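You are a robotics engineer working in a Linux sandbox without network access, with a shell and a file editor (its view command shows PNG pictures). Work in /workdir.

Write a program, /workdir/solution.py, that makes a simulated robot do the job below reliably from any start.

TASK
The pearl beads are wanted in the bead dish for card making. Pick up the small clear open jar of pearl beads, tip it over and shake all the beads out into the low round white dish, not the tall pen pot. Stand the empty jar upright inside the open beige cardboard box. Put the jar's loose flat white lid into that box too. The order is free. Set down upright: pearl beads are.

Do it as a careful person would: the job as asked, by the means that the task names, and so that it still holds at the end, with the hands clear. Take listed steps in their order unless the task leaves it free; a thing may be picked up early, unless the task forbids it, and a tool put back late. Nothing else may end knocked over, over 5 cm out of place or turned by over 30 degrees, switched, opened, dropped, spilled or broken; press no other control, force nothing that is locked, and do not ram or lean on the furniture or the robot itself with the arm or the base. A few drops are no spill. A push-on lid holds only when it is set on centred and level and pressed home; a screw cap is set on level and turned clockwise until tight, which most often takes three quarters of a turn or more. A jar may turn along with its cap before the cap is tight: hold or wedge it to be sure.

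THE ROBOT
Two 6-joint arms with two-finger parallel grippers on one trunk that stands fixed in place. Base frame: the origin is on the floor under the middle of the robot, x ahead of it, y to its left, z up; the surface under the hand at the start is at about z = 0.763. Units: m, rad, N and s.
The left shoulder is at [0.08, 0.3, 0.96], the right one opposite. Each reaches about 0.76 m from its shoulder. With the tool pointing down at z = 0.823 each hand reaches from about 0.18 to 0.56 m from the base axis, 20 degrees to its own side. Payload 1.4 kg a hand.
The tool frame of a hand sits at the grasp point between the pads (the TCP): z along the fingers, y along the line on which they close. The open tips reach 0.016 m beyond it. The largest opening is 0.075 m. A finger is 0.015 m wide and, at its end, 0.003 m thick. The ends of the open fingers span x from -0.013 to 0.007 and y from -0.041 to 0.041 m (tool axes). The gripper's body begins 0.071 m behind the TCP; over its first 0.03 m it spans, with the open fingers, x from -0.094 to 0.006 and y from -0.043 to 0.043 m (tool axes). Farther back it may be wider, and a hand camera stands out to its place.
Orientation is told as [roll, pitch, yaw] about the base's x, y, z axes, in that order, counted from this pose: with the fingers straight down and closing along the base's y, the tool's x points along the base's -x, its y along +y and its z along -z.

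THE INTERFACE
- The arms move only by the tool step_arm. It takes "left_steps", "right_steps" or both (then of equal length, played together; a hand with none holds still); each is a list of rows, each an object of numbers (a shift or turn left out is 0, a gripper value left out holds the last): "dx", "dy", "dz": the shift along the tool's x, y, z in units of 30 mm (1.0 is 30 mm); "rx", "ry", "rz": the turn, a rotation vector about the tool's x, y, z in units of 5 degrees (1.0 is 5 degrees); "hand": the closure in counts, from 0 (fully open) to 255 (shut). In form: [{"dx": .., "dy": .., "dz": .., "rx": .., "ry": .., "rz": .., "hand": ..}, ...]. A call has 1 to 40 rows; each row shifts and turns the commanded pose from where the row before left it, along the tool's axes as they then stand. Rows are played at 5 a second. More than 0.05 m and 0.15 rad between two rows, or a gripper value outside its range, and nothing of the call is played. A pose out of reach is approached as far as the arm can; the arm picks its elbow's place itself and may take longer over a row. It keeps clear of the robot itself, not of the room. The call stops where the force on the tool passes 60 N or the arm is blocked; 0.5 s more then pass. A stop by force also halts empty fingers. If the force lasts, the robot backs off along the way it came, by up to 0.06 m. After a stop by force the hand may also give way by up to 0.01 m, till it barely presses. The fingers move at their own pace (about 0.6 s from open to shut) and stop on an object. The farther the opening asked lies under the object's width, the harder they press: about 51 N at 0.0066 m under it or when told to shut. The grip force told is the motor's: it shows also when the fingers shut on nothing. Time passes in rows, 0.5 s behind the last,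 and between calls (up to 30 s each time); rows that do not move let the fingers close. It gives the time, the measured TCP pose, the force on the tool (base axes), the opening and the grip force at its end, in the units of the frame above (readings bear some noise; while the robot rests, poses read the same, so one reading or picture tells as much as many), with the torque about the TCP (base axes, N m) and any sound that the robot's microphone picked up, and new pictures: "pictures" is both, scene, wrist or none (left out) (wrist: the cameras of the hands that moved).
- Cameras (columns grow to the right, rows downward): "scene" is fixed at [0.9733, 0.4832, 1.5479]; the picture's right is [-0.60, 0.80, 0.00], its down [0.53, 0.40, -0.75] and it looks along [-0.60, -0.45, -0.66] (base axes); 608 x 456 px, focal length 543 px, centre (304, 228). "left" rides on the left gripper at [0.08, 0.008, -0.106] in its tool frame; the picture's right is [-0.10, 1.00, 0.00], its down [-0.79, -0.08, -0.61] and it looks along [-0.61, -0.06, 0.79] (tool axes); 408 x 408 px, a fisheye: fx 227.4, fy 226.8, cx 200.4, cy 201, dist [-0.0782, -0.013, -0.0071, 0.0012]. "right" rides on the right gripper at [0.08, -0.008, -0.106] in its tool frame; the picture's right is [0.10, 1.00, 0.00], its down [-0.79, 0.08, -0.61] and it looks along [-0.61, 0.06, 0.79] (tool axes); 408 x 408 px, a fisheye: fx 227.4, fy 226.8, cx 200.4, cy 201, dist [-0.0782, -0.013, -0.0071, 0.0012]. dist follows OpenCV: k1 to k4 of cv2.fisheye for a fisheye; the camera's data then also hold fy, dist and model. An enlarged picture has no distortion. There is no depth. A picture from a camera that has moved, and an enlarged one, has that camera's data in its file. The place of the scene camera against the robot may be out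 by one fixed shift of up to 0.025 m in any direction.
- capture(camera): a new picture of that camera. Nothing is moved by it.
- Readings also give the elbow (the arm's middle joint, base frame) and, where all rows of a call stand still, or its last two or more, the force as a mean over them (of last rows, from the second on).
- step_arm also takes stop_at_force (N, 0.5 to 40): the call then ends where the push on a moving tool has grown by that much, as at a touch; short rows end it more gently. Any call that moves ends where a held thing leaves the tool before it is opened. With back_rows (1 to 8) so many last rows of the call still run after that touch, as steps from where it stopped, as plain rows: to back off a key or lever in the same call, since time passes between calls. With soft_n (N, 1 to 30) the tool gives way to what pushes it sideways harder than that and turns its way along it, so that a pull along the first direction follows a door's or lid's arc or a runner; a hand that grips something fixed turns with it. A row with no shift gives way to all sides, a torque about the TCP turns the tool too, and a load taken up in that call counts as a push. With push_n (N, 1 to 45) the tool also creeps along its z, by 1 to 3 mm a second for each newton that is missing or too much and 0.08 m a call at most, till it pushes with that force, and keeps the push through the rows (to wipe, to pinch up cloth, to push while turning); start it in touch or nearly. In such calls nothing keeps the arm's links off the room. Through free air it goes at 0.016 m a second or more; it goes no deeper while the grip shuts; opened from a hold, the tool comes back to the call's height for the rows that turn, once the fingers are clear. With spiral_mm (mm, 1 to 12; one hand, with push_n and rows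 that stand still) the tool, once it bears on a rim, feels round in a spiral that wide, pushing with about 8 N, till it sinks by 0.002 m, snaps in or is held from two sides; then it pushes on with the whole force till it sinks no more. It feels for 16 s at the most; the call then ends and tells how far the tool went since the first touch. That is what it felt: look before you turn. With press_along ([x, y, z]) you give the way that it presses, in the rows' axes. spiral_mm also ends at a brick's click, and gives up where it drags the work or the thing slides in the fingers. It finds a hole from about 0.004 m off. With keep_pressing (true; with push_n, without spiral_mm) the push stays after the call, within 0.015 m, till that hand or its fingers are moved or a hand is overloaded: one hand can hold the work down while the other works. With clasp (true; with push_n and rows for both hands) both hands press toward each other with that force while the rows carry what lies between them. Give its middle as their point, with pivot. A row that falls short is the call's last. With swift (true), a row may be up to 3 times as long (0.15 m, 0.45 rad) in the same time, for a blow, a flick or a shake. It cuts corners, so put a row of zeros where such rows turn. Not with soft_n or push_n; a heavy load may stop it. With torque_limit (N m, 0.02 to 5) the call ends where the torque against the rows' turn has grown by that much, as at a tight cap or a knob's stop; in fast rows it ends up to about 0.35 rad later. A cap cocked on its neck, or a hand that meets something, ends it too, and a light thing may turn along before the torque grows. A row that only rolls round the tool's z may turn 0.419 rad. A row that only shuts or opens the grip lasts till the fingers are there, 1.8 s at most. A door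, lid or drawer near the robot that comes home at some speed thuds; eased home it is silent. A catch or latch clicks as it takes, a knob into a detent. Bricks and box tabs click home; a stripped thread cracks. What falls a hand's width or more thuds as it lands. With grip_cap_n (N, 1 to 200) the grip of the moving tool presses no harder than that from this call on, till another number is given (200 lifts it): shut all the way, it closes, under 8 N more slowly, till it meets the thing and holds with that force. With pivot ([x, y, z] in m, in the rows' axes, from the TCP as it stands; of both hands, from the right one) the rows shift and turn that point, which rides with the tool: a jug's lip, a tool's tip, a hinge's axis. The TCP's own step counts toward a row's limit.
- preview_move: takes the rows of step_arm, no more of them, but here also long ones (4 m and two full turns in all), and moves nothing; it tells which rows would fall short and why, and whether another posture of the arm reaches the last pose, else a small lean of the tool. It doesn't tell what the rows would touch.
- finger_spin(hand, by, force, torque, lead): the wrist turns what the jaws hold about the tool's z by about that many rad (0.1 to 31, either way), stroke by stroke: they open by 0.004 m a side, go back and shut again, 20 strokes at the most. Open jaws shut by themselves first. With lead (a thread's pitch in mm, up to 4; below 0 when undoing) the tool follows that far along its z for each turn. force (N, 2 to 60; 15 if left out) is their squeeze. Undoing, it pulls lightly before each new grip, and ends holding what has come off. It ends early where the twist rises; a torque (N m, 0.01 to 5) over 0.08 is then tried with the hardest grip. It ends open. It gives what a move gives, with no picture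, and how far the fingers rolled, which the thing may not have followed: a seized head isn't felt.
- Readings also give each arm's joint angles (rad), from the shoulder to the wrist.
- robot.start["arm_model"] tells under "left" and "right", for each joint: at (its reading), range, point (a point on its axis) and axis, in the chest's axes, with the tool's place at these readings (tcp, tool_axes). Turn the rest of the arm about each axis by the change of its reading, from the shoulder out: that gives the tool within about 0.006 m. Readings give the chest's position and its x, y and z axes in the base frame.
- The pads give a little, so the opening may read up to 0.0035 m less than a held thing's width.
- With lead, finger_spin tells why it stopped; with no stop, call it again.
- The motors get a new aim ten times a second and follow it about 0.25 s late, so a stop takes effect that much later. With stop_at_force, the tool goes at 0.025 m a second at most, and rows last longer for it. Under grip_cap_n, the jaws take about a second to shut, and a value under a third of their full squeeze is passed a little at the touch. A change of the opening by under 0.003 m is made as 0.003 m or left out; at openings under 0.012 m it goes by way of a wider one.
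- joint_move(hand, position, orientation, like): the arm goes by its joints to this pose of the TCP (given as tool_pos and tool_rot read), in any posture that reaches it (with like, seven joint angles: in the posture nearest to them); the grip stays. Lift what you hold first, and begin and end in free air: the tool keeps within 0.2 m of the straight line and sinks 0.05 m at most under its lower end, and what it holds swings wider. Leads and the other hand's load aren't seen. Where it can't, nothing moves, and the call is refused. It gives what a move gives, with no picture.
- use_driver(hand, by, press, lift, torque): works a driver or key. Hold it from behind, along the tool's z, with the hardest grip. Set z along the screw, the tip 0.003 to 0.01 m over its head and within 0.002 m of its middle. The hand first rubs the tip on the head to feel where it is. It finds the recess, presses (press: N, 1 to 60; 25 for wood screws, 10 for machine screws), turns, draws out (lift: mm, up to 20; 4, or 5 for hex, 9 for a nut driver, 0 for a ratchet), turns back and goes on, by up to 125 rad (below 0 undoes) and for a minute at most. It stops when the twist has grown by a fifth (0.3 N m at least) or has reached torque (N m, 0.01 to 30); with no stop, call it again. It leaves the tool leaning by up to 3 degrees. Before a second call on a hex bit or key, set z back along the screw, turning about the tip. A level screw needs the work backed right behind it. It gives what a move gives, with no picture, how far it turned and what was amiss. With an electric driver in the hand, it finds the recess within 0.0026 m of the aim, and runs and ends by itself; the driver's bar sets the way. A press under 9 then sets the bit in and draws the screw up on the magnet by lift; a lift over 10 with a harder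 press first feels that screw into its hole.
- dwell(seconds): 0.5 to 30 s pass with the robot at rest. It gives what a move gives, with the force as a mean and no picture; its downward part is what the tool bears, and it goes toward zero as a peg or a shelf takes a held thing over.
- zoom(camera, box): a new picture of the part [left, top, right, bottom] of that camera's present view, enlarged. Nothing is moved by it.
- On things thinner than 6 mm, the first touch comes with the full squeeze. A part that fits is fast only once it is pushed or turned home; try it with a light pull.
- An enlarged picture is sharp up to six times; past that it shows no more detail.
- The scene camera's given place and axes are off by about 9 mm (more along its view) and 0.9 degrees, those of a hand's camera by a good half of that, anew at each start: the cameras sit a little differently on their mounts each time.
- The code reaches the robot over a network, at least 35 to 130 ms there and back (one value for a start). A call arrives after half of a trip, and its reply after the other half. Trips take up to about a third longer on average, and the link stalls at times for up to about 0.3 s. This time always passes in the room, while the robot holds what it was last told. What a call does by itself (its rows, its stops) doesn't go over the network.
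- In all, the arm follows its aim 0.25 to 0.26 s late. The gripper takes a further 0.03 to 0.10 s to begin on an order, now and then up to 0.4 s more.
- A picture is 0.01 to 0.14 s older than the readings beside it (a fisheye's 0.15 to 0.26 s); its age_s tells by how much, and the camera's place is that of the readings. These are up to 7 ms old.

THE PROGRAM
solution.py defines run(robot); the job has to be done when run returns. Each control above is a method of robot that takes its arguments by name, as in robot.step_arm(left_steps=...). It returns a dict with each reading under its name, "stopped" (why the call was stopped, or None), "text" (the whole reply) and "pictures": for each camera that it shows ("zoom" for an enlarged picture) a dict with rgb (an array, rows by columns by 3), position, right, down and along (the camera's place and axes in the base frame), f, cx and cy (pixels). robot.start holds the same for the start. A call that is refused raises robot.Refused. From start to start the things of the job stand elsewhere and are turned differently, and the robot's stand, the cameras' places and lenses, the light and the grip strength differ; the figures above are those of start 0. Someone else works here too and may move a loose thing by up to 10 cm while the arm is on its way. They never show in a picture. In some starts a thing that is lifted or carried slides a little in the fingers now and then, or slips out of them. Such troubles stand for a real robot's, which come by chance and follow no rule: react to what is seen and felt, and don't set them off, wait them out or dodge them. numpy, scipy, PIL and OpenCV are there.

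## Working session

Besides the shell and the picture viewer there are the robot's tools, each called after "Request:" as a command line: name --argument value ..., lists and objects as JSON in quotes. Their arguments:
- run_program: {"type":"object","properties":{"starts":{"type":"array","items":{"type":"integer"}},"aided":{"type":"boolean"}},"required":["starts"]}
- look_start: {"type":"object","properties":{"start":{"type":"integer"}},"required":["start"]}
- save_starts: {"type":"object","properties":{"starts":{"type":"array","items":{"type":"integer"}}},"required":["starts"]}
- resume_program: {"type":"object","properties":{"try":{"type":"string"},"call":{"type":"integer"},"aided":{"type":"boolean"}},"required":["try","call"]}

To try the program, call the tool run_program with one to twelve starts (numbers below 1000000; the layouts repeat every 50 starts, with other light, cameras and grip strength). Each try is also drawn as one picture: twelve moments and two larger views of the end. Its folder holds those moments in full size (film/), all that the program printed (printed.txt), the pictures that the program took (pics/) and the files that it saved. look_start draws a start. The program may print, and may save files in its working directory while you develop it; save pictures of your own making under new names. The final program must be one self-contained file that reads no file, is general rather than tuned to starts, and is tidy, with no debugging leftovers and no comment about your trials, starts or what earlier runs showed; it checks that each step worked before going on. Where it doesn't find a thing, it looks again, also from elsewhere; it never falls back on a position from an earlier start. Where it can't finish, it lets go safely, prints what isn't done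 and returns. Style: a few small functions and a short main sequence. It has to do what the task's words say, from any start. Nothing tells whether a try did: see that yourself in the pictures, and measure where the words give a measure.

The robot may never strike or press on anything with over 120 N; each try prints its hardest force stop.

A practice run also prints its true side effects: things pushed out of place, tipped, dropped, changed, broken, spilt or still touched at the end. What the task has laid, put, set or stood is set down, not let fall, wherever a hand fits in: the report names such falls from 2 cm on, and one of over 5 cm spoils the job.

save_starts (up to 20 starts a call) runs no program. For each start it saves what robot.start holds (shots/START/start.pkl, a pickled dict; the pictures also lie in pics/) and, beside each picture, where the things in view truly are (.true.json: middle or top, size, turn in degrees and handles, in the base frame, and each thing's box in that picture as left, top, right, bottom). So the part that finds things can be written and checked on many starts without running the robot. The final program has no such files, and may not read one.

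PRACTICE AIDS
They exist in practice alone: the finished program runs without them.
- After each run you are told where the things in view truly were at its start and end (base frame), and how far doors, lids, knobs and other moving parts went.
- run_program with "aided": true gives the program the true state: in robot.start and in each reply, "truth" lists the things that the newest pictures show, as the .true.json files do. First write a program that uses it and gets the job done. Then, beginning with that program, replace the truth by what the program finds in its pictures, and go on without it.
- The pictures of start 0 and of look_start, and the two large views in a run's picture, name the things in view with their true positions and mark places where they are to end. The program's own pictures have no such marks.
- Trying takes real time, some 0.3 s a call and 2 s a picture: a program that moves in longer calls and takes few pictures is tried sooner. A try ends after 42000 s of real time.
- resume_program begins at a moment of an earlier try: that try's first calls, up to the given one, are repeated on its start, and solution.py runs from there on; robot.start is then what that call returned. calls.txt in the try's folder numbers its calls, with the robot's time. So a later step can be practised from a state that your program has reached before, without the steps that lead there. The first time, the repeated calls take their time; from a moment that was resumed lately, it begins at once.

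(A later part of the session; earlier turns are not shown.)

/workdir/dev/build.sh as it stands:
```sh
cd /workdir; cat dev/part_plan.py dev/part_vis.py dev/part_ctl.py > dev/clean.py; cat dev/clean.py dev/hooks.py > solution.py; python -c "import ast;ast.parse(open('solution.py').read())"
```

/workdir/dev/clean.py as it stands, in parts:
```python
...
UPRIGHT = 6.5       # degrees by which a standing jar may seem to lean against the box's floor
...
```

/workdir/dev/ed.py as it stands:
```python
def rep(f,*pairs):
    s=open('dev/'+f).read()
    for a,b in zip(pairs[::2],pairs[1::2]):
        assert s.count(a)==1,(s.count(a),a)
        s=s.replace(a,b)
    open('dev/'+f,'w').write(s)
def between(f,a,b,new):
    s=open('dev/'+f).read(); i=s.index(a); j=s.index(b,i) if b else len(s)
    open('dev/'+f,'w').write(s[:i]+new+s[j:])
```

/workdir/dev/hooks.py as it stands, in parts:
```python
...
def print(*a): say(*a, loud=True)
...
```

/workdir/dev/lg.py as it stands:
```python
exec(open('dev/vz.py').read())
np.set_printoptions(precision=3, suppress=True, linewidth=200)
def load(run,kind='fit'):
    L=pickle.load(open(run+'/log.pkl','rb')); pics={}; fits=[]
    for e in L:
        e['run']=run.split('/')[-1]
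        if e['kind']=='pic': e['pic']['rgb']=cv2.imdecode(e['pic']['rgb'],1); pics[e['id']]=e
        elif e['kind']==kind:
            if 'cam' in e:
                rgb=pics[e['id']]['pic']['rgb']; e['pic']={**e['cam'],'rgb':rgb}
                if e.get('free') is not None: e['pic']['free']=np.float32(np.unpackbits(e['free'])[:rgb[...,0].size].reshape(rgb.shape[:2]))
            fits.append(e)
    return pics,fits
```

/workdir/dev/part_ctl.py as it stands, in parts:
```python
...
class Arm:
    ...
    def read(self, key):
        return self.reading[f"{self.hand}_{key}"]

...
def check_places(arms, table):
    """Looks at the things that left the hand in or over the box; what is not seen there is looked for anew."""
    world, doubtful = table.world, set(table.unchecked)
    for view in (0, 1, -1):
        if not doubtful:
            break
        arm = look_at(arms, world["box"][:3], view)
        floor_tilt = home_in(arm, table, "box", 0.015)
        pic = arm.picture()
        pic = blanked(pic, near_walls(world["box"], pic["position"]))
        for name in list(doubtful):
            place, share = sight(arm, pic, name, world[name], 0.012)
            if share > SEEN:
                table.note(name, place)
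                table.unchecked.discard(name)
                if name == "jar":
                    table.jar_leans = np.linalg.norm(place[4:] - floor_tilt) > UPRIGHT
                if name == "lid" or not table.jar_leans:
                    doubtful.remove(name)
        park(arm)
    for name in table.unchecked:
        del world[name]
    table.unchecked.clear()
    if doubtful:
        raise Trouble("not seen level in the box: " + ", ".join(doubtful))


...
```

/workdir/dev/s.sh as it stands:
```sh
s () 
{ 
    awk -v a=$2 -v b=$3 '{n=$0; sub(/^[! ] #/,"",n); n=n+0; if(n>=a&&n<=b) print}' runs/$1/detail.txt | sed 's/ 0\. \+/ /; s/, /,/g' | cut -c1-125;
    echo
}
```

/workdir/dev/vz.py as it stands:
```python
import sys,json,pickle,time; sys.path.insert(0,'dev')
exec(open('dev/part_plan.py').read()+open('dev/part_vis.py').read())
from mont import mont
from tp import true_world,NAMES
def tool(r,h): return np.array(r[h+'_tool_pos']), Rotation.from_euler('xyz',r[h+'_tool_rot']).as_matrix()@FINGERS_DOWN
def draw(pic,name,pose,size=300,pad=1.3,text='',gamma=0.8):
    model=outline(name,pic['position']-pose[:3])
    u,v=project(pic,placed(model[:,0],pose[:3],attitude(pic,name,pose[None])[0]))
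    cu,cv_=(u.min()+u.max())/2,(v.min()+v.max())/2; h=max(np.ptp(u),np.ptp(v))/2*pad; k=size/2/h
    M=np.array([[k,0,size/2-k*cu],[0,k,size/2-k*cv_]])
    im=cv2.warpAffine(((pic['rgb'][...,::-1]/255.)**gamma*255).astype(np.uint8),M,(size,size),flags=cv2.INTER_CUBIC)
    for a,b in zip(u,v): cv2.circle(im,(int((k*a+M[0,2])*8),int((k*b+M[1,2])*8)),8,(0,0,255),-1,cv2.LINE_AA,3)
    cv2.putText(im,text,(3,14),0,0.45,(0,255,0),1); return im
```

```bash
cd /workdir && cat dev/part_plan.py dev/part_vis.py
```

```text
"""Empties the jar of pearl beads into the white dish, and puts the jar and its lid into the box.

Things are found by fitting their outlines to the edges in the scene picture, and are measured again by a hand's
camera as it comes near. Each grip is planned for what follows it; where one grip can't serve to the end, the thing
is set down on the way and gripped anew.
"""
import cv2
import numpy as np
from scipy.ndimage import uniform_filter1d
from scipy.spatial.transform import Rotation

UP = np.array([0.0, 0.0, 1.0])
FINGERS_DOWN = np.diag([-1.0, 1.0, -1.0])
BASES = {"left": np.array([0.06, 0.3, 0.96]), "right": np.array([0.06, -0.3, 0.96])}

RADIUS = {"jar": 0.029, "lid": 0.0295, "dish": 0.045}
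HEIGHT = {"jar": 0.066, "lid": 0.012, "dish": 0.046, "box": 0.06}
BOX_HALF = np.array([0.075, 0.1075])
BEAD_RADIUS = 0.0038
WORK_AREA = (np.array([0.52, -0.04, 0.76]), 0.33, 0.6)
LEANS = np.array([0, 10, 18, 26, 33, 40, 46, 52, 57, 62])   # degrees of the fingers from the vertical
LOOK_TILT, FULL_TILT = 50, 130  # degrees; no bead leaves the jar up to the first
POUR_TILTS = np.arange(0, FULL_TILT + 1, 5)
FRICTION_PLAY = np.array([0.015, 0.015, 0.06])  # how far friction alone can hold a hand back from its aim
FIRM, EMPTY = 0.053, 0.045  # a grip narrower than these has only the jar's neck, or nothing
HOVER = 0.1         # height at which things are carried
AMPLE = 0.009       # safety margin that needs no bettering
HOPELESS = -0.03    # margin of what is out of reach
GLIMPSED, SEEN, SURE = 0.22, 0.42, 0.58  # shares of an outline that have to show in a picture
UPRIGHT = 6.5       # degrees by which a standing jar may seem to lean against the box's floor
VIEW_RADIUS = 220   # pixels of a hand camera's round picture
MOST_STEPS = 36     # moves and recoveries before giving up


# ---------------------------------------------------------------- geometry
def turn(axes, degrees):
    """Rotation matrices for (arrays of) turns about the named moving axes."""
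    degrees = np.asarray(degrees, float)
    shape = degrees.shape if len(axes) == 1 else degrees.shape[:-1]
    flat = Rotation.from_euler(axes, degrees.reshape(-1, len(axes)), degrees=True)
    return flat.as_matrix().reshape(shape + (3, 3))


def apply(R, v):
    return (R @ np.asarray(v, float)[..., None])[..., 0]


def bearing(hand, p):
    """Direction of a point from an arm's base, in degrees."""
    d = p - BASES[hand]
    return np.degrees(np.arctan2(d[..., 1], d[..., 0]))


def joint_room(hand, p, R):
    """How far (rad) the arm's joints stay from their ends at these tool poses; below 0 is out of reach."""
    x, z = R[..., 0], R[..., 2]
    wrist = p - 0.166 * z - 0.0438 * x - BASES[hand]
    out = wrist * [1, 1, 0]
    span = np.linalg.norm(out, axis=-1)
    out = out / span[..., None]
    swing = np.arcsin(np.clip((z * np.cross(UP, out)).sum(-1), -1, 1))
    pitch = np.arctan2((z * out).sum(-1), z[..., 2]) % (2 * np.pi)
    level = np.cos(pitch)[..., None] * out - np.sin(pitch)[..., None] * UP
    roll = np.arctan2((np.cross(level, x) * z).sum(-1), (level * x).sum(-1))
    r, h = span - 0.02 - 0.0742 * np.sin(pitch), wrist[..., 2] - 0.0742 * np.cos(pitch)
    upper, fore = 0.264, 0.2522
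    bend = np.arccos(np.clip((r * r + h * h - upper ** 2 - fore ** 2) / (2 * upper * fore), -1, 1))
    shoulder = np.arctan2(r, h) - np.arctan2(fore * np.sin(bend), upper + fore * np.cos(bend))
    stretch = 8 * (upper + fore - 0.002 - np.hypot(r, h))
    return np.min([stretch, 2.8 - bend, 1.536 + shoulder, 1.536 - abs(pitch - shoulder - bend - 0.24),
                   1.536 - abs(swing), 2.059 - abs(roll)], axis=0)


def hand_shape(opening):
    """Balls (x, y, z, radius) in the tool frame that stand for fingers, body, wrist and camera."""
    plate = [*np.linspace((0.006, 0.015), (0.006, -0.073), 9), *np.linspace((-0.007, 0.015), (-0.094, -0.062), 10), (-0.094, -0.075)]
    balls = [(x, side * (opening / 2 + share * np.interp(-z, [-0.016, 0.02, 0.062], [0.003, 0.009, 0.029])), z, 0)
             for x, z in plate for side in (-1, 1) for share in (0, 1)]
    balls += [(x, y, z, 0.005) for x in (-0.09, 0.002) for y in (-0.04, -0.02, 0, 0.02, 0.04) for z in (-0.075, -0.095)]
    balls += [(x, 0, -0.125, 0.009) for x in np.arange(0, 0.08, 0.012)]
    balls += [(0.086, 0, -0.12, 0.02), (-0.085, 0, -0.112, 0.018), (-0.044, 0, -0.125, 0.033), (-0.044, 0, -0.166, 0.048)]
    return np.array(balls, float)


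def held_shape(name, hold):
    """Balls in the tool frame that stand for a held thing. hold is the tool's pose in the thing's frame."""
    rings = [RADIUS[name] * turn("Z", a)[:, 0] + z * UP for a in range(0, 360, 24) for z in np.linspace(0, HEIGHT[name], 5)]
    return np.pad((rings - hold[0]) @ hold[1], ((0, 0), (0, 1)))


def placed(balls, p, R):
    return p[..., None, :] + balls[:, :3] @ np.swapaxes(R, -1, -2)


def distance(points, world, skip=()):
    """Distance of points from the things on the table. A thing's place is (x, y, z of its foot, yaw)."""
    nearest = np.full(points.shape[:-1], 1.0)
    for name, place in world.items():
        if name in skip:
            continue
        d = points - place[:3]
        if name == "box":
            aside = abs((abs(d @ turn("Z", place[3]))[..., :2] - BOX_HALF + 0.002).max(-1)) - 0.002
        else:
            aside = np.hypot(d[..., 0], d[..., 1]) - RADIUS[name]
        above = d[..., 2] - HEIGHT[name]
        gap = np.hypot(np.maximum(aside, 0), np.maximum(above, 0)) + np.minimum(np.maximum(aside, above), 0)
        nearest = np.minimum(nearest, gap)
    return nearest


def in_box(name, world):
    if name not in world or "box" not in world:
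        return False
    inside = abs((world[name][:3] - world["box"][:3]) @ turn("Z", world["box"][3]))
    return bool((inside[:2] < BOX_HALF - 0.015).all())


# ---------------------------------------------------------------- planning
def grip_pose(name, foot, heading, lean):
    """Tool pose that grips a thing standing at foot, with the fingers leaning toward heading."""
    R = turn("ZY", np.stack(np.broadcast_arrays(heading, -lean), -1)) @ FINGERS_DOWN
    if name == "lid":
        lowest_corner = R @ [0.007, 0, 0.016]
        return foot - 0.012 * R[..., 2] * [1, 1, 0] + (0.0035 - lowest_corner[..., 2:]) * UP, R
    return foot + 0.044 * UP + 0.004 * R[..., 2], R


def way_out(R):
    """The way from a grip into free air: up, and back the more the fingers lean."""
    return UP - 0.3 * R[..., 2] * [1, 1, 0]


def rate_grips(hand, name, feet, world):
    """Safety margins (m) and best headings for gripping or setting down a thing, by place and lean."""
    feet = np.asarray(feet)[:, None, None, :3]
    aside = np.arange(-84, 85, 12)
    heading = bearing(hand, feet) + aside
    p, R = grip_pose(name, feet, heading, LEANS[:, None])
    balls = hand_shape(0.075)
    room = np.minimum(joint_room(hand, p, R), joint_room(hand, p + HOVER * way_out(R), R))
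    ok = room > 0
    margin = np.where(ok, np.minimum(0.12 * room + 0.003, 0.022), HOPELESS)
    points, out = placed(balls, p[ok], R[ok]), way_out(R[ok])[:, None]
    over_table = points[..., 2] - balls[:, 3] - feet[0, 0, 0, 2]
    gaps = [over_table[:, balls[:, 2] < -0.05].min(-1) + 0.002]
    gaps += [(distance(points + rise * out, world, [name]) - balls[:, 3]).min(-1) for rise in (0, 0.02, 0.045)]
    margin[ok] = np.minimum(margin[ok], np.min(gaps, axis=0))
    margin -= 2e-5 * abs(aside)
    best = margin.argmax(-1)[..., None]
    return margin.max(-1), np.take_along_axis(np.broadcast_to(heading, margin.shape), best, -1)[..., 0]


def limited(rated, room):
    """Each hand's margins and headings, given the room that each place leaves."""
    return {hand: (np.minimum(m, room[:, None]) + 0.03 * room[:, None], h) for hand, (m, h) in rated.items()}


def rate_box(name, world):
    """Places in the box with, for each hand, the margins and headings of setting a thing down there."""
    grid = np.array([(x, y, 0.001) for x in np.linspace(-0.036, 0.036, 7) for y in np.linspace(-0.068, 0.068, 11)])
    spots = world["box"][:3] + grid @ turn("Z", world["box"][3]).T
    other = "jar" if name == "lid" else "lid"
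    spacing = RADIUS["jar"] + RADIUS["lid"] + 0.003
    room = np.minimum((BOX_HALF - 0.003 - abs(grid[:, :2])).min(1) - RADIUS[name],
                      np.linalg.norm(spots[:, :2] - world[other][:2], axis=1) - spacing)
    if name == "lid" and not in_box("jar", world):
        for_jar = np.max([m.max(1) for m, _ in rate_box("jar", {**world, "lid": world["jar"]})[1].values()], axis=0)
        apart = np.linalg.norm(spots[:, None] - spots, axis=-1) - spacing
        room = np.minimum(room, np.minimum(apart, for_jar).max(1))
    return spots, limited({hand: rate_grips(hand, name, spots, world) for hand in BASES}, room)


def rate_table(name, world, spots, onward):
    """The same for places on the table, from which a new grip has to go on with the margins onward[hand][lean]."""
    rated = {hand: rate_grips(hand, name, spots, world) for hand in BASES}
    room = np.max([np.minimum(rated[hand][0], onward[hand]).max(1) for hand in BASES], axis=0)
    room = np.minimum(room, distance(spots + 0.005 * UP, world, [name]) - RADIUS[name] - 0.01)
    room[[in_box(name, {**world, name: spot}) for spot in spots]] = HOPELESS
    return spots, limited(rated, room)


def pour_poses(world, hold, toward, spin):
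    """Tool poses (tilt, choice) that tip the jar about its lip, with the lip as low over the dish as is safe."""
    dish, (grip_p, grip_R) = world["dish"][:3], hold
    jar = held_shape("jar", hold)
    balls = np.vstack([jar + [0, 0, 0, 0.003], hand_shape(0.058)])
    toward, spin, tilt = np.broadcast_arrays(toward, spin, POUR_TILTS[:, None])
    tipped = turn("ZY", np.stack([toward, tilt], -1))
    jar_R = tipped @ turn("Z", spin)
    short = np.interp(tilt, [120, FULL_TILT], [0.02, 0.016])[..., None]
    foot = dish - short * turn("Z", toward)[..., 0] - apply(tipped, [0.025, 0, HEIGHT["jar"]])
    p, R = foot + apply(jar_R, grip_p), jar_R @ grip_R
    points, sway = placed(balls, p, R), np.interp(tilt, [120, FULL_TILT], [0.008, 0.018])[..., None]
    ground = dish[2] + HEIGHT["dish"] * (np.arange(len(balls)) < len(jar))
    for name in ("dish", "box"):
        near = distance(points * [1, 1, 0] + world[name][2] * UP, {name: world[name]}) < balls[:, 3] + sway
        ground = np.maximum(ground, dish[2] + near * HEIGHT[name])
    lip = (ground + balls[:, 3] - points[..., 2]).max(-1) + np.interp(tilt, [0, LOOK_TILT, 80], [0.032, 0.017, 0.006])
    lip = np.maximum(lip, uniform_filter1d(lip, 3, axis=0))
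    return p + lip[..., None] * UP, R, lip


def beyond_dish(toward):
    """The shift of the tipped jar that gives the hand's camera a free view of the dish."""
    return 0.11 * turn("Z", toward)[..., 0] + 0.01 * UP


def plan_pour(hand, world, hold):
    """Margin, pouring direction and the jar's spin for the lowest pour that the arm can follow."""
    aside, spin = [a.ravel() for a in np.meshgrid(np.arange(-104, 105, 8), np.arange(-60, 61, 5))]
    toward = bearing(hand, world["dish"][:3]) + aside - spin
    p, R, lip = pour_poses(world, hold, toward, spin)
    early = POUR_TILTS <= LOOK_TILT
    room = np.minimum(joint_room(hand, p, R).min(0), joint_room(hand, p[early] + beyond_dish(toward), R[early]).min(0))
    drop = lip[POUR_TILTS >= 105].mean(0) - HEIGHT["dish"]
    margin = np.where(room > 0.02, np.minimum(0.16 * room, 0.014) + 0.3 * (0.045 - drop), HOPELESS)
    best = margin.argmax()
    return margin[best], toward[best], spin[best]


def rate_aim(name, world, full):
    """For each hand and lean, the margin of what is next to do with a thing: pouring from it, or boxing it."""
    if name == "jar" and full:
        holds = [grip_pose("jar", np.zeros(3), 0, lean) if lean > 55 else None for lean in LEANS]
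        return {hand: [plan_pour(hand, world, hold)[0] if hold else HOPELESS for hold in holds] for hand in BASES}
    return {hand: margins.max(0) for hand, (margins, _) in rate_box(name, world)[1].items()}


def plan_grip(name, world, spots, full):
    """Margin, hand and lean to pick a thing up with: for its aim, or for a better place if that is much safer."""
    def best(onward):
        margins = {hand: np.minimum(rate_grips(hand, name, [world[name]], world)[0][0], onward[hand]) - 2e-5 * LEANS
                   for hand in BASES}
        return max((m.max(), hand, m.argmax()) for hand, m in margins.items())

    aim = rate_aim(name, world, full)
    direct = best(aim)
    if direct[0] >= AMPLE:
        return direct
    relayed = best({hand: m.max(0) for hand, (m, _) in rate_table(name, world, spots, aim)[1].items()})
    return relayed if relayed[0] > direct[0] + 0.004 else direct


def plan_put(hand, lean, name, world, spots, full):
    """Margin, place and heading to set a held thing down with: in the box, or where a new grip does much better."""
    def best(places, rated):
        margins, headings = rated[hand]
        i = margins[:, lean].argmax()
        return margins[i, lean], places[i], headings[i, lean]

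    direct = (-1, None, None) if name == "jar" and full else best(*rate_box(name, world))
    if direct[0] >= AMPLE:
        return direct
    relayed = best(*rate_table(name, world, spots, rate_aim(name, world, full)))
    return relayed if relayed[0] > direct[0] + 0.004 else direct


def spots_between(world):
    """Places between the things, which are sure to be on the table."""
    shares = np.array([w for w in np.ndindex(7, 7, 7, 7) if sum(w) == 6]) / 6
    return shares @ np.array(list(world.values()))[:, :3]


# ---------------------------------------------------------------- vision
def project(pic, points):
    """Pixel columns and rows of points."""
    x, y, z = np.moveaxis((points - pic["position"]) @ np.array([pic["right"], pic["down"], pic["along"]]).T, -1, 0)
    if "dist" in pic:
        r = np.hypot(x, y) + 1e-9
        angle = np.minimum(np.arctan2(r, z), 1.3)
        scale = angle * np.polyval([*pic["dist"][::-1], 1], angle ** 2) / r
    else:
        scale = 1 / np.maximum(z, 1e-3)
    return pic["cx"] - 0.5 + pic["f"] * scale * x, pic["cy"] - 0.5 + pic.get("fy", pic["f"]) * scale * y


def seen_from(pic, p, R):
    """The same picture with its camera told in the frame (p, R)."""
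    return {**pic, "position": (pic["position"] - p) @ R, **{k: pic[k] @ R for k in ("right", "down", "along")}}


def blanked(pic, bodies):
    """The same picture without what lies behind these convex bodies, each given by points."""
    free = np.ones_like(pic["free"])
    for points in bodies:
        cv2.fillConvexPoly(free, cv2.convexHull(np.int32(np.stack(project(pic, points), -1))), 0)
    return {**pic, "free": pic["free"] * cv2.erode(free, np.ones((7, 7), np.uint8))}


def near_walls(box, eye):
    """The walls of the box that hide some of its inside from the eye, in short pieces."""
    axes, pieces = turn("Z", box[3]), []
    corners = np.array([(1, 1, 0), (-1, 1, 0), (-1, -1, 0), (1, -1, 0), (1, 1, 0)]) * [*BOX_HALF, 0] @ axes.T + box[:3]
    for a, b in zip(corners, corners[1:]):
        if np.cross(b - a, eye - a)[2] < 0:
            foot = np.linspace(a, b, 6)
            pieces += [np.vstack([foot[i:i + 2], foot[i:i + 2] + HEIGHT["box"] * UP]) for i in range(5)]
    return pieces


def sample(image, u, v):
    return cv2.remap(image, np.float32(u), np.float32(v), cv2.INTER_LINEAR)


def edge_field(pic):
    """Thin edges as vectors at twice their direction's angle, of length up to 1 for clear edges."""
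    grey = cv2.GaussianBlur(pic["rgb"].mean(2, dtype=np.float32), (0, 0), 0.9)
    gx, gy = cv2.Scharr(grey, -1, 1, 0) / 32, cv2.Scharr(grey, -1, 0, 1) / 32
    ridge = cv2.Canny(np.int16(gx * 100), np.int16(gy * 100), 1, 1, L2gradient=True) > 0
    gx, gy = gx / (grey + 40), gy / (grey + 40)
    strength = np.hypot(gx, gy)
    noise = 0.002 + 4 * np.percentile(strength[grey >= min(25, grey.max())], 20)
    weight = ridge * pic.get("free", 1) / (strength ** 2 + noise ** 2)
    return np.float32(np.dstack([gx * gx - gy * gy, 2 * gx * gy]) * weight[..., None])


def polyline(corners, step):
    """Points along a line through corners, each with its direction: (n, 2, 3)."""
    pieces = []
    for a, b in zip(np.array(corners[:-1], float), np.array(corners[1:], float)):
        length = np.linalg.norm(b - a)
        n = max(1, round(length / step))
        pieces += [(a + (b - a) * (i + 0.5) / n, (b - a) / length) for i in range(n)]
    return np.array(pieces)


def arc(radius, z, half=180):
    """An arc about the z axis, centred on the side that faces the camera (+x)."""
    a = np.radians(np.linspace(-half, half, half // 5 + 1))
    return polyline(np.c_[radius * np.cos(a), radius * np.sin(a), z + 0 * a], 1)


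def flanks(profile, eye):
    """The two side outlines of a round thing with this (radius, z) profile."""
    a = np.arccos(min(profile[0][0] / np.hypot(*eye[:2]), 1))
    return np.vstack([polyline([(r * np.cos(a), side * r * np.sin(a), z) for r, z in profile], 0.003) for side in (-1, 1)])


def outline(name, eye):
    """The edges that a thing shows to an eye, whose place is told from the thing's foot."""
    if name == "jar":
        edge_on = abs(eye[2] - HEIGHT[name]) < 0.17 * np.hypot(*eye[:2])  # any straight edge would pass for the rim
        return np.vstack([flanks([(0.029, 0.004), (0.029, 0.051), (0.0262, 0.055), (0.0262, 0.066)], eye),
                          arc(0.0258, 0.066)[::4 if edge_on else 1], arc(0.028, 0.001, 70)])
    if name == "lid":
        return np.vstack([arc(0.0292, 0.012), arc(0.0297, 0.0, 60)])
    if name == "dish":
        return np.vstack([arc(0.0447, 0.0445), arc(0.0405, 0.0457), arc(0.0385, 0.0365), arc(0.0365, 0.01),
                          arc(0.0428, 0.001, 60), flanks([(0.0425, 0.005), (0.0442, 0.036)], eye)])
    if name == "box":
        corners = np.array([(1, 1), (-1, 1), (-1, -1), (1, -1), (1, 1)]) * (BOX_HALF - 0.001)
        return np.vstack([polyline([(*c, 0.06) for c in corners], 0.01), polyline([(*c, 0) for c in corners], 0.016),
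                          *[polyline([(*c, 0), (*c, 0.06)], 0.012) for c in corners[:4]]])
    finger = [(-0.05, 0.039, -0.038), (-0.007, 0.0379, 0.0163), (0.005, 0.0379, 0.0163), (0.005, 0.0408, 0.0163),
              (0.006, 0.0455, -0.012), (0.006, 0.061, -0.05)]
    return np.vstack([polyline([(x, side * y, z) for x, y, z in finger], 0.002) for side in (-1, 1)])


def attitude(pic, name, poses):
    """Rotations for poses (x, y, z, yaw, tilt about x, tilt about y); round things face the camera."""
    yaw = poses[:, 3]
    if name in RADIUS:
        to_camera = pic["position"] - poses[:, :3]
        yaw = np.degrees(np.arctan2(to_camera[:, 1], to_camera[:, 0]))
    return turn("XYZ", np.c_[poses[:, 4:], yaw])


def in_view(name, points, eye):
    """Which points of a thing are not hidden by its own walls, for each place of the eye in the thing's frame."""
    share = (HEIGHT[name] - points[:, 2]) / np.maximum(eye[..., 2] - points[:, 2], 1e-3)
    crossing = points[:, :2] + share[..., None] * (eye[..., :2] - points[:, :2])
    if name == "box":
        outer_face = (abs(points[:, :2]) > BOX_HALF - 0.002) & (np.sign(points[:, :2]) * eye[..., :2] > BOX_HALF)
        return (abs(crossing) < BOX_HALF).all(-1) | outer_face.any(-1)
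    inner, off_axis = np.linalg.norm(points[:, :2], axis=1) < 0.04, np.linalg.norm(crossing, axis=-1)
    return (points[:, 2] > 0.04) | np.where(inner, off_axis < 0.0395, off_axis > 0.046)


def support(pic, field, name, poses, thin=1):
    """For each pose, the share of the thing's outline that lies on edges running the same way."""
    model = outline(name, pic["position"] - poses[:, :3].mean(0))[::thin]
    R = attitude(pic, name, poses)
    u, v = project(pic, placed(model[:, 0], poses[:, :3], R))
    du, dv = np.subtract(project(pic, placed(model[:, 0] + 1e-3 * model[:, 1], poses[:, :3], R)), (u, v))
    edge = sample(field, u, v)
    match = np.clip((edge[..., 0] * (dv * dv - du * du) - edge[..., 1] * 2 * du * dv) / (du * du + dv * dv + 1e-9), -1, 1)
    if "free" in pic:
        match += 0.3 * (1 - sample(pic["free"], u, v))
    if name in ("box", "dish"):
        return np.average(match, 1, in_view(name, model[:, 0], (pic["position"] - poses[:, :3])[:, None] @ R))
    return match.mean(1)


def blurred(field, sigma):
    return cv2.GaussianBlur(field, (0, 0), sigma) * (2.5 * sigma)


def fit(pic, field, name, guess, spread):
    """Best pose near guess and its support, by a coarse-to-fine random search. spread: the guess's uncertainty."""
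    random, spread = np.random.default_rng(0), np.array(spread, float)
    pixels_per_m = pic["f"] / np.linalg.norm(pic["position"] - guess[:3])
    poses = guess + spread * random.normal(size=(12000, 6))
    for step in 0.3 * 0.68 ** np.arange(9):
        sigma = np.clip(0.6 * step * spread[:2].max() * pixels_per_m, 1.0, 0.003 * pixels_per_m + 1)
        prior = 0.004 * (((poses - guess) / (spread + 1e-9)) ** 2).sum(1)
        scores = support(pic, blurred(field, sigma), name, poses, 3 if len(poses) > 5000 else 1) - prior
        elite = poses[np.argsort(-scores)[:40]]
        mixed = 0.5 * (elite[random.integers(40, size=1200)] - elite[random.integers(40, size=1200)]) * (step < 0.1)
        poses = np.vstack([elite, np.repeat(elite, 30, 0) + mixed + step * spread * random.normal(size=(1200, 6))])
    best = elite[:8].mean(0) if np.ptp(elite[:8, :3], axis=0).max() < 0.003 else elite[0]
    return best, support(pic, blurred(field, 1.3), name, best[None])[0]


def patch_colour(pic, points, radius):
    """Mean colour and roughness of the picture around points."""
    rgb = np.float32(pic["rgb"]) + 5
    sigma = radius * pic["f"] / np.linalg.norm(points.mean(0) - pic["position"])
    grey = np.log(rgb.mean(2))
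    rough = abs(cv2.GaussianBlur(grey, (0, 0), 0.08 * sigma + 0.3) - cv2.GaussianBlur(grey, (0, 0), 0.3 * sigma + 0.6))
    u, v = project(pic, points[:, None])
    return [sample(cv2.GaussianBlur(layer, (0, 0), sigma), u, v)[:, 0] for layer in (rgb, rough)]


def candidates(pic, field, name, area, count=5):
    """The likeliest poses of a thing in an area of the table: its middle and how far it runs in x and y."""
    step = 0.01 if name == "box" else 0.005
    feet = area[0] + np.array([(x, y, 0) for x in np.arange(-area[1], area[1], step) for y in np.arange(-area[2], area[2], step)])
    colour, rough = patch_colour(pic, feet + (0.05 if name == "box" else 0.015) * UP, 0.012)
    lit = colour.mean(1) > 0.6 * np.percentile(colour.mean(1), 90)
    tint = np.log(colour[:, 0] / (colour[:, 2] + 1e-3) + 1e-3)
    tint -= np.median(tint[lit])
    poses = np.pad(feet, ((0, 0), (0, 3)))
    if name == "box":
        poses = np.vstack([poses[(tint > 0.1) & (rough < 0.04)] + [0, 0, 0, yaw, 0, 0] for yaw in range(0, 180, 6)])
    else:
        poses = poses[(abs(tint) < 0.2) & (colour.mean(1) > 20)]
    if not len(poses):
        return []
    soft = blurred(field, max(1.0, 0.45 * step * pic["f"] / np.linalg.norm(pic["position"] - feet.mean(0))))
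    scores = np.concatenate([support(pic, soft, name, part, 2) for part in np.array_split(poses, len(poses) // 8000 + 1)])
    found = []
    while len(found) < count and scores.max() > 0:
        found.append(poses[scores.argmax()])
        scores[np.linalg.norm(poses[:, :2] - found[-1][:2], axis=1) < 0.025] = 0
    return found


def bead_likeness(pic):
    """The share of a bead's outline that shows in the jar's low corner (+x). The camera is told in the jar's frame."""
    centres = np.array([r * turn("Z", a)[:, 0] + z * UP for r in np.arange(0.016, 0.0255, 0.001)
                        for a in range(-25, 26) for z in np.arange(0.005, 0.0115, 0.0005)])
    u, v = project(pic, centres[:, None])
    radius = pic["f"] * BEAD_RADIUS / np.linalg.norm(centres - pic["position"], axis=1)[:, None]
    a = np.linspace(0, 2 * np.pi, 24, endpoint=False)
    edge = sample(blurred(edge_field(pic), 2.2), u + radius * np.cos(a), v + radius * np.sin(a))
    return (edge[..., 0] * np.cos(2 * a) + edge[..., 1] * np.sin(2 * a)).mean(1).max()
```

```bash
cd /workdir && cat dev/q25.py; ls runs | tail -20; grep -n "lower\|Trouble\|hold jar\|check_places\|fingers" runs/036_start355/detail.txt | cut -c1-170 | head -60
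```

```text
exec(open('dev/lg.py').read())
out=[]
for run in sys.argv[1:]:
    L=[e for e in pickle.load(open(run+'/log.pkl','rb')) if e['kind']=='fit' and 'check_places' in e['by']]
    box=None
    for e in L:
        if e['name']=='box': box=e
        elif e['name']=='jar':
            t=e['truth']; out.append(f"{run[-3:]} s{e['share']:.2f} dt{np.linalg.norm(e['pose'][4:]-box['pose'][4:]):.1f} true{t['jar'].get('tilt')} gap{1000*np.linalg.norm(np.subtract(t['jar']['centre'],t['lid']['centre'])[:2])-58.5:.0f}")
print('; '.join(out))
034_start361
034_start362
034_start363
034_start364
034_start365
034_start366
034_start367
034_start386
035_start334
035_start355
035_start360
035_start361
035_start362
035_start365
036_start326
036_start334
036_start355
036_start360
036_start361
036_start362
1:  #1 calibrate<run<<module> fingers 0.84 d=[1, -1, 2] [0. 0. 0.] 
2:  #2 calibrate<run<<module> fingers 0.87 d=[3, 3, 0] [0. 0. 0.] 
11:  #22 t=33.1 fingers right 0 w=0.058 F=[-2.8, -3.8, 2.3]
21:  #35 lower lid dz -14 vs expected 3 True F [-0.4, 0.2, 5.5] true over table 3 tilt 4
22:  #36 t=58.4 fingers right 0.069 w=0.0689 F=[-2.0, 1.1, 3.7]
24:  #39 t=64.8 fingers right 0.075 w=0.0751 F=[2.9, 1.0, -2.4]
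25:  #43 sight<home_in<check_places box 0.73 d=[1, 12, 1] [139.9   3.9   0.1] off [2, 9, -1]
26:  #44 sight<check_places<next_step lid 0.83 d=[-13, 2, 3] [ 0.   3.9 -0.2] off [-1, 5, 1]
33:  #60 t=96.0 fingers left 0 w=0.0556 F=[-2.7, 1.3, 2.1]
36:  #63   hold jar bel-true [2, 0, 2] tilt bel 3 true 1
40:  #66   hold jar bel-true [-1, -2, -2] tilt bel 48 true 48
54:  #99   hold jar bel-true [-1, 1, -4] tilt bel 76 true 76
58:  #107 lower jar dz -25 vs expected 0 True F [-3.3, 0.7, 5.4] true over table -1 tilt 6
60:  #108 t=175.9 fingers left 0.069 w=0.0697 F=[-2.2, -0.2, 5.0]
61:  #111 t=181.6 fingers left 0.075 w=0.0745 F=[-0.4, 0.0, -2.8]
69:  #130 t=210.2 fingers right 0 w=0.0563 F=[1.1, 1.4, 1.6]
72:  #133   hold jar bel-true [-1, 2, 7] tilt bel 6 true 0
76:  #135   hold jar bel-true [-1, 0, 4] tilt bel 1 true 4
84:  #142 lower jar dz -2 vs expected 16 True F [-1.7, -1.0, 4.3] true over table 13 tilt 5
86:  #143 t=234.6 fingers right 0.069 w=0.0693 F=[-1.7, -0.5, 1.7]
87:  #146 t=240.6 fingers right 0.075 w=0.0751 F=[-0.2, 1.1, -1.9]
88:  #150 sight<home_in<check_places box 0.78 d=[-3, 15, -4] [140.    3.9   0.1] off [1, 12, -1]
89:  #151 sight<check_places<next_step jar 0.62 d=[-5, -3, -17] [  0.    4.7 -10.7] off [1, 11, -5]
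90:  #156 sight<home_in<check_places box 0.74 d=[-5, 10, 4] [140.2   3.9   1. ] off [-4, 12, 2]
91:  #157 sight<check_places<next_step jar 0.62 d=[31, 24, -5] [ 0.   8.8 -5.5] off [3, 21, -6]
92:  #161 sight<home_in<check_places box 0.76 d=[3, 13, -1] [140.2   4.1   0. ] off [2, 13, -2]
93:  #162 sight<check_places<next_step jar 0.45 d=[25, 13, -10] [  0.    2.7 -11. ] off [15, 8, -18]
94:! #163 Trouble: not seen level in the box: jar
95:  #165 t=273.4 fingers left 0.075 w=0.0745 F=[-0.1, -1.2, 1.6]
96:  #167 t=275.6 fingers right 0.075 w=0.0751 F=[0.1, 1.1, -0.9]
106:! #180 Trouble: the jar is not where it was
107:  #182 t=296.0 fingers left 0.075 w=0.0745 F=[2.8, 1.1, 1.5]
108:  #184 t=298.2 fingers right 0.075 w=0.0751 F=[-2.7, -0.9, 1.6]
114:  #202 t=327.1 fingers right 0 w=0.056 F=[2.1, 0.3, 1.7]
117:  #205   hold jar bel-true [4, 7, -10] tilt bel 2 true 16
121:  #207   hold jar bel-true [8, 4, -10] tilt bel 1 true 16
123:! #208 Trouble: the box stands elsewhere
124:  #210 t=338.6 fingers left 0.075 w=0.0745 F=[1.2, 0.6, 0.1]
127:! #213 Trouble: the jar slipped
128:  #215 t=345.1 fingers left 0.075 w=0.0745 F=[0.4, -0.5, -0.3]
129:  #217 t=347.9 fingers right 0.075 w=0.0751 F=[-1.0, 0.2, 0.1]
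140:! #227 Trouble: the jar stands elsewhere
141:  #229 t=365.1 fingers left 0.075 w=0.0745 F=[-2.7, -1.1, -1.1]
142:  #231 t=367.3 fingers right 0.075 w=0.0751 F=[-4.2, -0.2, -1.6]
153:! #241 Trouble: the jar stands elsewhere
154:  #243 t=384.2 fingers left 0.075 w=0.0745 F=[-0.4, -1.3, -0.2]
155:  #245 t=386.4 fingers right 0.075 w=0.0751 F=[-3.1, -0.7, -0.3]
166:! #255 Trouble: the jar stands elsewhere
167:  #257 t=401.4 fingers left 0.075 w=0.0745 F=[-1.7, 0.2, -1.3]
168:  #259 t=403.6 fingers right 0.075 w=0.0751 F=[2.5, 0.7, 0.7]
179:! #269 Trouble: the jar is not where it was
180:  #271 t=421.2 fingers left 0.075 w=0.0745 F=[-1.0, -0.2, -1.5]
181:  #273 t=423.4 fingers right 0.075 w=0.0751 F=[-1.3, -2.7, -0.5]
203:! #298 Trouble: the jar stands elsewhere
204:  #300 t=469.1 fingers left 0.075 w=0.0745 F=[3.1, -0.2, 0.8]
205:  #302 t=471.3 fingers right 0.075 w=0.0751 F=[3.1, -0.6, 0.1]
216:! #312 Trouble: the jar stands elsewhere
217:  #314 t=491.2 fingers left 0.075 w=0.0745 F=[-2.5, -2.9, -1.7]
218:  #316 t=493.4 fingers right 0.075 w=0.0751 F=[-4.0, -8.2, -2.4]
229:! #326 Trouble: the jar is not where it was
```

```bash
cd /workdir && cat > dev/q26.py <<'EOF'
exec(open('dev/lg.py').read())
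import re
out=[]
for run in sys.argv[1:]:
    try: L=pickle.load(open(run+'/log.pkl','rb'))
    except Exception: continue
    t=[e for e in L if e.get('truth')][-1]['truth']
    D=open(run+'/detail.txt').read()
    low=re.findall(r'lower jar dz \S+ vs expected (\S+)',D)[-1]
    m=re.findall(r"plan_put \[.*'jar'\] (\S+)",D)[-1]
    out.append((round(1000*np.linalg.norm(np.subtract(t['jar']['centre'],t['lid']['centre'])[:2])-58.5),int(m),int(low),run[5:8]+'/'+run.split('start')[-1]))
print(sorted(out))
EOF
python dev/q26.py runs/028_* runs/029_* runs/030_* runs/031_* runs/033_*; python dev/q25.py runs/036_* runs/035_*
```

```text
[(1, 10, 8, '029/214'), (4, 10, 3, '028/159'), (4, 11, 4, '033/332'), (5, 9, 2, '030/223'), (6, 10, 2, '033/326'), (7, 9, 9, '033/324'), (7, 9, 10, '030/224'), (7, 12, 7, '028/205'), (9, 10, 6, '029/222'), (9, 11, 2, '030/226'), (11, 10, 2, '031/237'), (12, 10, 4, '031/259'), (12, 15, 2, '028/208'), (15, 11, 3, '028/203'), (15, 11, 6, '031/254'), (15, 13, 3, '033/334'), (16, 13, 2, '033/339'), (16, 20, 1, '030/227'), (16, 20, 2, '033/321'), (17, 13, 6, '030/228'), (18, 15, 2, '033/336'), (19, 3, 6, '030/232'), (19, 15, 9, '029/215'), (20, 10, 8, '029/211'), (20, 19, 3, '028/202'), (20, 20, 1, '029/218'), (22, 16, 1, '031/236'), (22, 16, 3, '033/333'), (22, 17, 1, '031/252'), (22, 17, 4, '030/231'), (22, 20, 3, '028/200'), (23, 12, 2, '028/204'), (23, 12, 3, '029/216'), (24, 19, 2, '030/233'), (24, 19, 4, '031/234'), (24, 21, 3, '028/210'), (25, 16, 0, '031/251'), (25, 20, 3, '031/250'), (25, 20, 4, '030/230'), (26, 15, 4, '030/220'), (26, 16, 3, '029/213'), (26, 16, 3, '030/225'), (26, 18, -1, '033/327'), (27, 12, 7, '028/187'), (27, 12, 8, '033/337'), (27, 18, 4, '031/239'), (27, 20, 6, '029/212'), (28, 9, 13, '031/253'), (28, 10, 4, '029/219'),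 (28, 16, 5, '028/207'), (28, 18, 3, '030/229'), (28, 20, 4, '028/201'), (29, 17, 7, '028/206'), (29, 17, 7, '033/306'), (30, 19, 1, '031/235'), (30, 19, 3, '029/217'), (31, 13, 11, '029/221'), (31, 16, -6, '029/220'), (34, 20, 3, '031/238'), (36, 8, 10, '033/309')]
326 s0.50 dt2.4 true0 gap1; 334 s0.58 dt9.2 true19 gap-8; 334 s0.76 dt5.9 true19 gap-8; 355 s0.62 dt10.8 true15 gap-2; 355 s0.62 dt8.1 true15 gap-2; 355 s0.45 dt11.2 true15 gap-2; 360 s0.69 dt9.7 true15 gap-1; 360 s0.55 dt8.0 true15 gap-1; 360 s0.74 dt9.9 true15 gap-1; 360 s0.76 dt4.6 true0 gap51; 361 s0.52 dt3.0 true0 gap0; 362 s0.73 dt2.0 true0 gap1; 334 s0.71 dt2.3 true0 gap0; 355 s0.66 dt9.1 true14 gap2; 360 s0.66 dt2.8 true0 gap6; 361 s0.58 dt3.7 true0 gap4; 362 s0.77 dt1.8 true0 gap2; 365 s0.81 dt2.4 true0 gap2
```

```bash
cd /workdir && . dev/s.sh; s 036_start355 163 300 | grep -v "fingers"
```

```text
! #163 Trouble: not seen level in the box: jar
  #171 close_up<survey<look_around dish 0.67 d=[4,1,6] [0. 0.] off [1,-7,17]
  #171 plan_grip ['jar'] 12 right 1
  #174 sight<home_in<pick jar 0.56 d=[30,18,9] [ 5.9 -5.6] off [7,17,-12]
  #174   => home_in jar 0.55 d [13,8,-4] off [20,27,-24]
  #174   => home_in jar 0.35 d [2,-2,1] off [-85,12,-20]
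  #174   => home_in jar 0.28 d [-15,-1,6] off [42,-12,-14]
  #174   => home_in jar 0.27 d [-7,1,7] off [-59,31,-14]
  #178 sight<home_in<pick jar 0.61 d=[14,13,1] [ 8.8 -7.4] off [7,15,-15]
  #180 sight<home_in<pick jar 0.37 d=[-2,2,14] [ 4.6 -0.7] off [-7,3,-3]
! #180 Trouble: the jar is not where it was
  #189 close_up<survey<look_around dish 0.66 d=[7,2,11] [0. 0.] off [4,-6,21]
  #189 plan_grip ['jar'] 12 right 1
  #192 sight<home_in<pick jar 0.67 d=[6,14,6] [ 10.9 -5.8] off [1,16,-12]
  #198 sight<home_in<pick jar 0.47 d=[15,23,5] [0.  2.6 2.5] off [0,10,-8]
  #200 sight<home_in<pick jar 0.45 d=[1,4,5] [ 0.  -3.4] off [4,10,-3]
  #205 check_hold<pick<next_step jar 0.39 d=[0,-1,0] [0.  0.4 0.6] 
  #205 check_hold<pick<next_step jar 0.43 d=[-1,0,6] [ -0.7 -6.8] 
  #205   hold jar bel-true [4,7,-10] tilt bel 2 true 16
  #205 plan_put ['right','jar'] 8 [ 0.527 -0.153  0.773] 29.524592942146683
  #207 check_hold<put<next_step jar 0.41 d=[1,0,1] [ -0.6  1.1] 
  #207 check_hold<put<next_step jar 0.49 d=[0,0,7] [  -0.3 -11. ] 
  #207   hold jar bel-true [8,4,-10] tilt bel 1 true 16
  #208 sight<home_in<put box 0.61 d=[-24,-5,-13] [139.2   4.7  -0.2] off [2,6,3]
! #208 Trouble: the box stands elsewhere
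  #213 [stopped] stopped in row 6 (right hand): the held thing left the tool; the commanded pose is now the measured one
  #213 [text] heard: thud
! #213 Trouble: the jar slipped
  #221 close_up<survey<look_around dish 0.66 d=[7,2,11] [0. 0.] off [4,-6,21]
  #222 close_up<survey<look_around jar 0.19 d=[3,3,-7] [0. 0.] off [159,261,3]
  #223 close_up<survey<look_around jar 0.23 d=[5,8,13] [0. 0.] off [187,318,31]
  #224 close_up<survey<look_around jar 0.21 d=[5,1,-14] [0. 0.] off [-2,-15,-3]
  #224 plan_grip ['jar'] 14 right 1
  #227 sight<home_in<pick jar 0.10 d=[-60,-61,-1] [ -2.8  1. ] off [-33,85,22]
  #227   => home_in jar 0.53 d [4,-11,-18] off [-29,75,4]
  #227   => home_in jar 0.41 d [-11,6,4] off [-110,207,26]
  #227   => home_in jar 0.38 d [-23,13,5] off [-32,29,27]
  #227   => home_in jar 0.28 d [1,6,8] off [-38,202,30]
! #227 Trouble: the jar stands elsewhere
  #235 close_up<survey<look_around dish 0.67 d=[4,1,6] [0. 0.] off [2,-7,17]
  #236 close_up<survey<look_around jar 0.19 d=[5,8,-3] [0. 0.] off [161,265,7]
  #237 close_up<survey<look_around jar 0.45 d=[18,36,46] [0. 0.] off [200,346,65]
  #238 close_up<survey<look_around jar 0.18 d=[3,7,10] [0. 0.] off [123,325,22]
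  #238 plan_grip ['jar'] 14 right 1
  #241 sight<home_in<pick jar 0.34 d=[1,-46,16] [ 2.8 -0.4] off [-27,30,20]
  #241   => home_in jar 0.45 d [-5,-2,9] off [-164,153,13]
  #241   => home_in jar 0.33 d [-4,-8,-5] off [-23,8,-1]
  #241   => home_in jar 0.38 d [-7,2,-2] off [-51,-32,2]
  #241   => home_in jar 0.35 d [-16,-4,12] off [-9,-9,16]
! #241 Trouble: the jar stands elsewhere
  #249 close_up<survey<look_around dish 0.66 d=[4,1,6] [0. 0.] off [1,-7,17]
  #250 close_up<survey<look_around jar 0.20 d=[5,7,-3] [0. 0.] off [161,265,7]
  #251 close_up<survey<look_around jar 0.27 d=[11,22,29] [0. 0.] off [194,332,48]
  #252 close_up<survey<look_around jar 0.20 d=[-4,-1,-4] [0. 0.] off [-215,474,6]
  #252 plan_grip ['jar'] 14 right 1
  #255 sight<home_in<pick jar 0.29 d=[-46,-22,-18] [ 0.9 -5. ] off [-211,132,-5]
  #255   => home_in jar 0.4 d [-24,-1,0] off [-293,23,12]
  #255   => home_in jar 0.45 d [-21,8,12] off [-240,277,24]
  #255   => home_in jar 0.3 d [0,2,-9] off [-179,26,3]
  #255   => home_in jar 0.26 d [7,8,-14] off [-218,231,-2]
! #255 Trouble: the jar stands elsewhere
  #263 close_up<survey<look_around dish 0.67 d=[7,2,11] [0. 0.] off [4,-6,21]
  #264 close_up<survey<look_around jar 0.20 d=[1,3,5] [0. 0.] off [157,261,15]
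  #265 close_up<survey<look_around jar 0.23 d=[6,10,15] [0. 0.] off [188,320,33]
  #266 close_up<survey<look_around jar 0.19 d=[-2,5,5] [0. 0.] off [118,325,18]
  #266 plan_grip ['jar'] 14 right 1
  #269 sight<home_in<pick jar 0.31 d=[11,-11,-10] [ -1.2 -3.7] off [-229,266,15]
  #269   => home_in jar 0.31 d [-10,-3,-10] off [-240,269,14]
  #269   => home_in jar 0.35 d [-12,-25,12] off [-282,122,36]
  #269   => home_in jar 0.22 d [20,-5,13] off [-115,337,37]
  #269   => home_in jar 0.29 d [-2,35,27] off [-262,437,51]
! #269 Trouble: the jar is not where it was
  #277 close_up<survey<look_around dish 0.67 d=[4,1,6] [0. 0.] off [2,-6,17]
  #278 close_up<survey<look_around jar 0.21 d=[3,5,-7] [0. 0.] off [160,263,3]
  #279 close_up<survey<look_around jar 0.23 d=[5,9,13] [0. 0.] off [187,319,31]
  #280 close_up<survey<look_around jar 0.19 d=[1,9,11] [0. 0.] off [120,328,22]
  #284 close_up<survey<look_around jar 0.20 d=[6,9,-1] [0. 0.] off [161,266,8]
  #285 close_up<survey<look_around jar 0.20 d=[1,0,2] [0. 0.] off [184,310,21]
  #286 close_up<survey<look_around jar 0.25 d=[-7,-15,-7] [0. 0.] off [-15,-37,4]
  #289   => look_around jar 0.54 d [-4,-4,17] off [60,225,22]
  #289   => look_around jar 0.52 d [-38,8,7] off [60,228,12]
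  #289   => look_around jar 0.45 d [-22,-18,-27] off [147,272,-22]
  #289   => look_around jar 0.31 d [-1,-1,-5] off [257,438,0]
  #292   => look_around jar 0.42 d [2,8,-16] off [201,335,-6]
  #292   => look_around jar 0.47 d [0,6,9] off [264,593,19]
  #292   => look_around jar 0.42 d [3,11,10] off [287,548,20]
  #292   => look_around jar 0.39 d [0,0,2] off [259,537,12]
  #295   => look_around jar 0.74 d [-2,-2,35] off [-8,710,45]
  #295   => look_around jar 0.42 d [-17,-15,16] off [-168,597,26]
  #295   => look_around jar 0.73 d [-26,4,35] off [-7,711,45]
  #295   => look_around jar 0.69 d [-18,-20,26] off [-9,712,36]
  #295 plan_grip ['jar'] 8 left 5
  #298 sight<home_in<pick jar 0.58 d=[-37,-15,8] [ 1.5 -1.8] off [-45,695,54]
! #298 Trouble: the jar stands elsewhere
```

```bash
cd /workdir && cat > dev/tmp.py <<'EOF'
exec(open('dev/ed.py').read())
rep('part_ctl.py',
'''    world, doubtful = table.world, set(table.unchecked)
''','''    world, doubtful, leans = table.world, set(table.unchecked), []
''',
'''                    table.jar_leans = np.linalg.norm(place[4:] - floor_tilt) > UPRIGHT
''','''                    leans.append(np.linalg.norm(place[4:] - floor_tilt))
                    table.jar_leans = np.mean(leans) > UPRIGHT
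''')
EOF
python dev/tmp.py && bash dev/build.sh && cp dev/clean.py solution.py && wc -l solution.py && diff dev/clean_034.py solution.py
```

```text
1041 solution.py
29a30
> UPRIGHT = 6.5       # degrees by which a standing jar may seem to lean against the box's floor
163,164c164,166
<     room = np.minimum((BOX_HALF - 0.003 - abs(grid[:, :2])).min(1),
<                       np.linalg.norm(spots[:, :2] - world[other][:2], axis=1) - RADIUS[other]) - RADIUS[name]
---
>     spacing = RADIUS["jar"] + RADIUS["lid"] + 0.003
>     room = np.minimum((BOX_HALF - 0.003 - abs(grid[:, :2])).min(1) - RADIUS[name],
>                       np.linalg.norm(spots[:, :2] - world[other][:2], axis=1) - spacing)
167c169
<         apart = np.linalg.norm(spots[:, None] - spots, axis=-1) - RADIUS["jar"] - RADIUS["lid"]
---
>         apart = np.linalg.norm(spots[:, None] - spots, axis=-1) - spacing
603c605
<         self.world, self.spots, self.beads_left, self.pours = {}, None, True, 0
---
>         self.world, self.spots, self.beads_left, self.pours, self.jar_leans = {}, None, True, 0, False
624a627,628
>         if name == "jar":
>             self.jar_leans = False
948,949c952,953
<     """Looks where the things are that left the hand in or over the box; what is not seen there is looked for anew."""
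<     world = table.world
---
>     """Looks at the things that left the hand in or over the box; what is not seen there is looked for anew."""
>     world, doubtful, leans = table.world, set(table.unchecked), []
951,961c955,971
<         if table.unchecked:
<             arm = look_at(arms, world["box"][:3], view)
<             home_in(arm, table, "box", 0.015)
<             pic = arm.picture()
<             pic = blanked(pic, near_walls(world["box"], pic["position"]))
<             for name in list(table.unchecked):
<                 place, share = sight(arm, pic, name, world[name], 0.012)
<                 if share > SEEN:
<                     table.note(name, place)
<                     table.unchecked.remove(name)
<             park(arm)
---
>         if not doubtful:
>             break
>         arm = look_at(arms, world["box"][:3], view)
>         floor_tilt = home_in(arm, table, "box", 0.015)
>         pic = arm.picture()
>         pic = blanked(pic, near_walls(world["box"], pic["position"]))
>         for name in list(doubtful):
>             place, share = sight(arm, pic, name, world[name], 0.012)
>             if share > SEEN:
>                 table.note(name, place)
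>                 table.unchecked.discard(name)
>                 if name == "jar":
>                     leans.append(np.linalg.norm(place[4:] - floor_tilt))
>                     table.jar_leans = np.mean(leans) > UPRIGHT
>                 if name == "lid" or not table.jar_leans:
>                     doubtful.remove(name)
>         park(arm)
964a975,976
>     if doubtful:
>         raise Trouble("not seen level in the box: " + ", ".join(doubtful))
982c994
<     in_hand_or_doubt = {arm.held for arm in arms} | table.unchecked | ({"jar"} if table.full else set())
---
>     in_hand_or_doubt = {arm.held for arm in arms} | table.unchecked | ({"jar"} if table.full or table.jar_leans else set())
```

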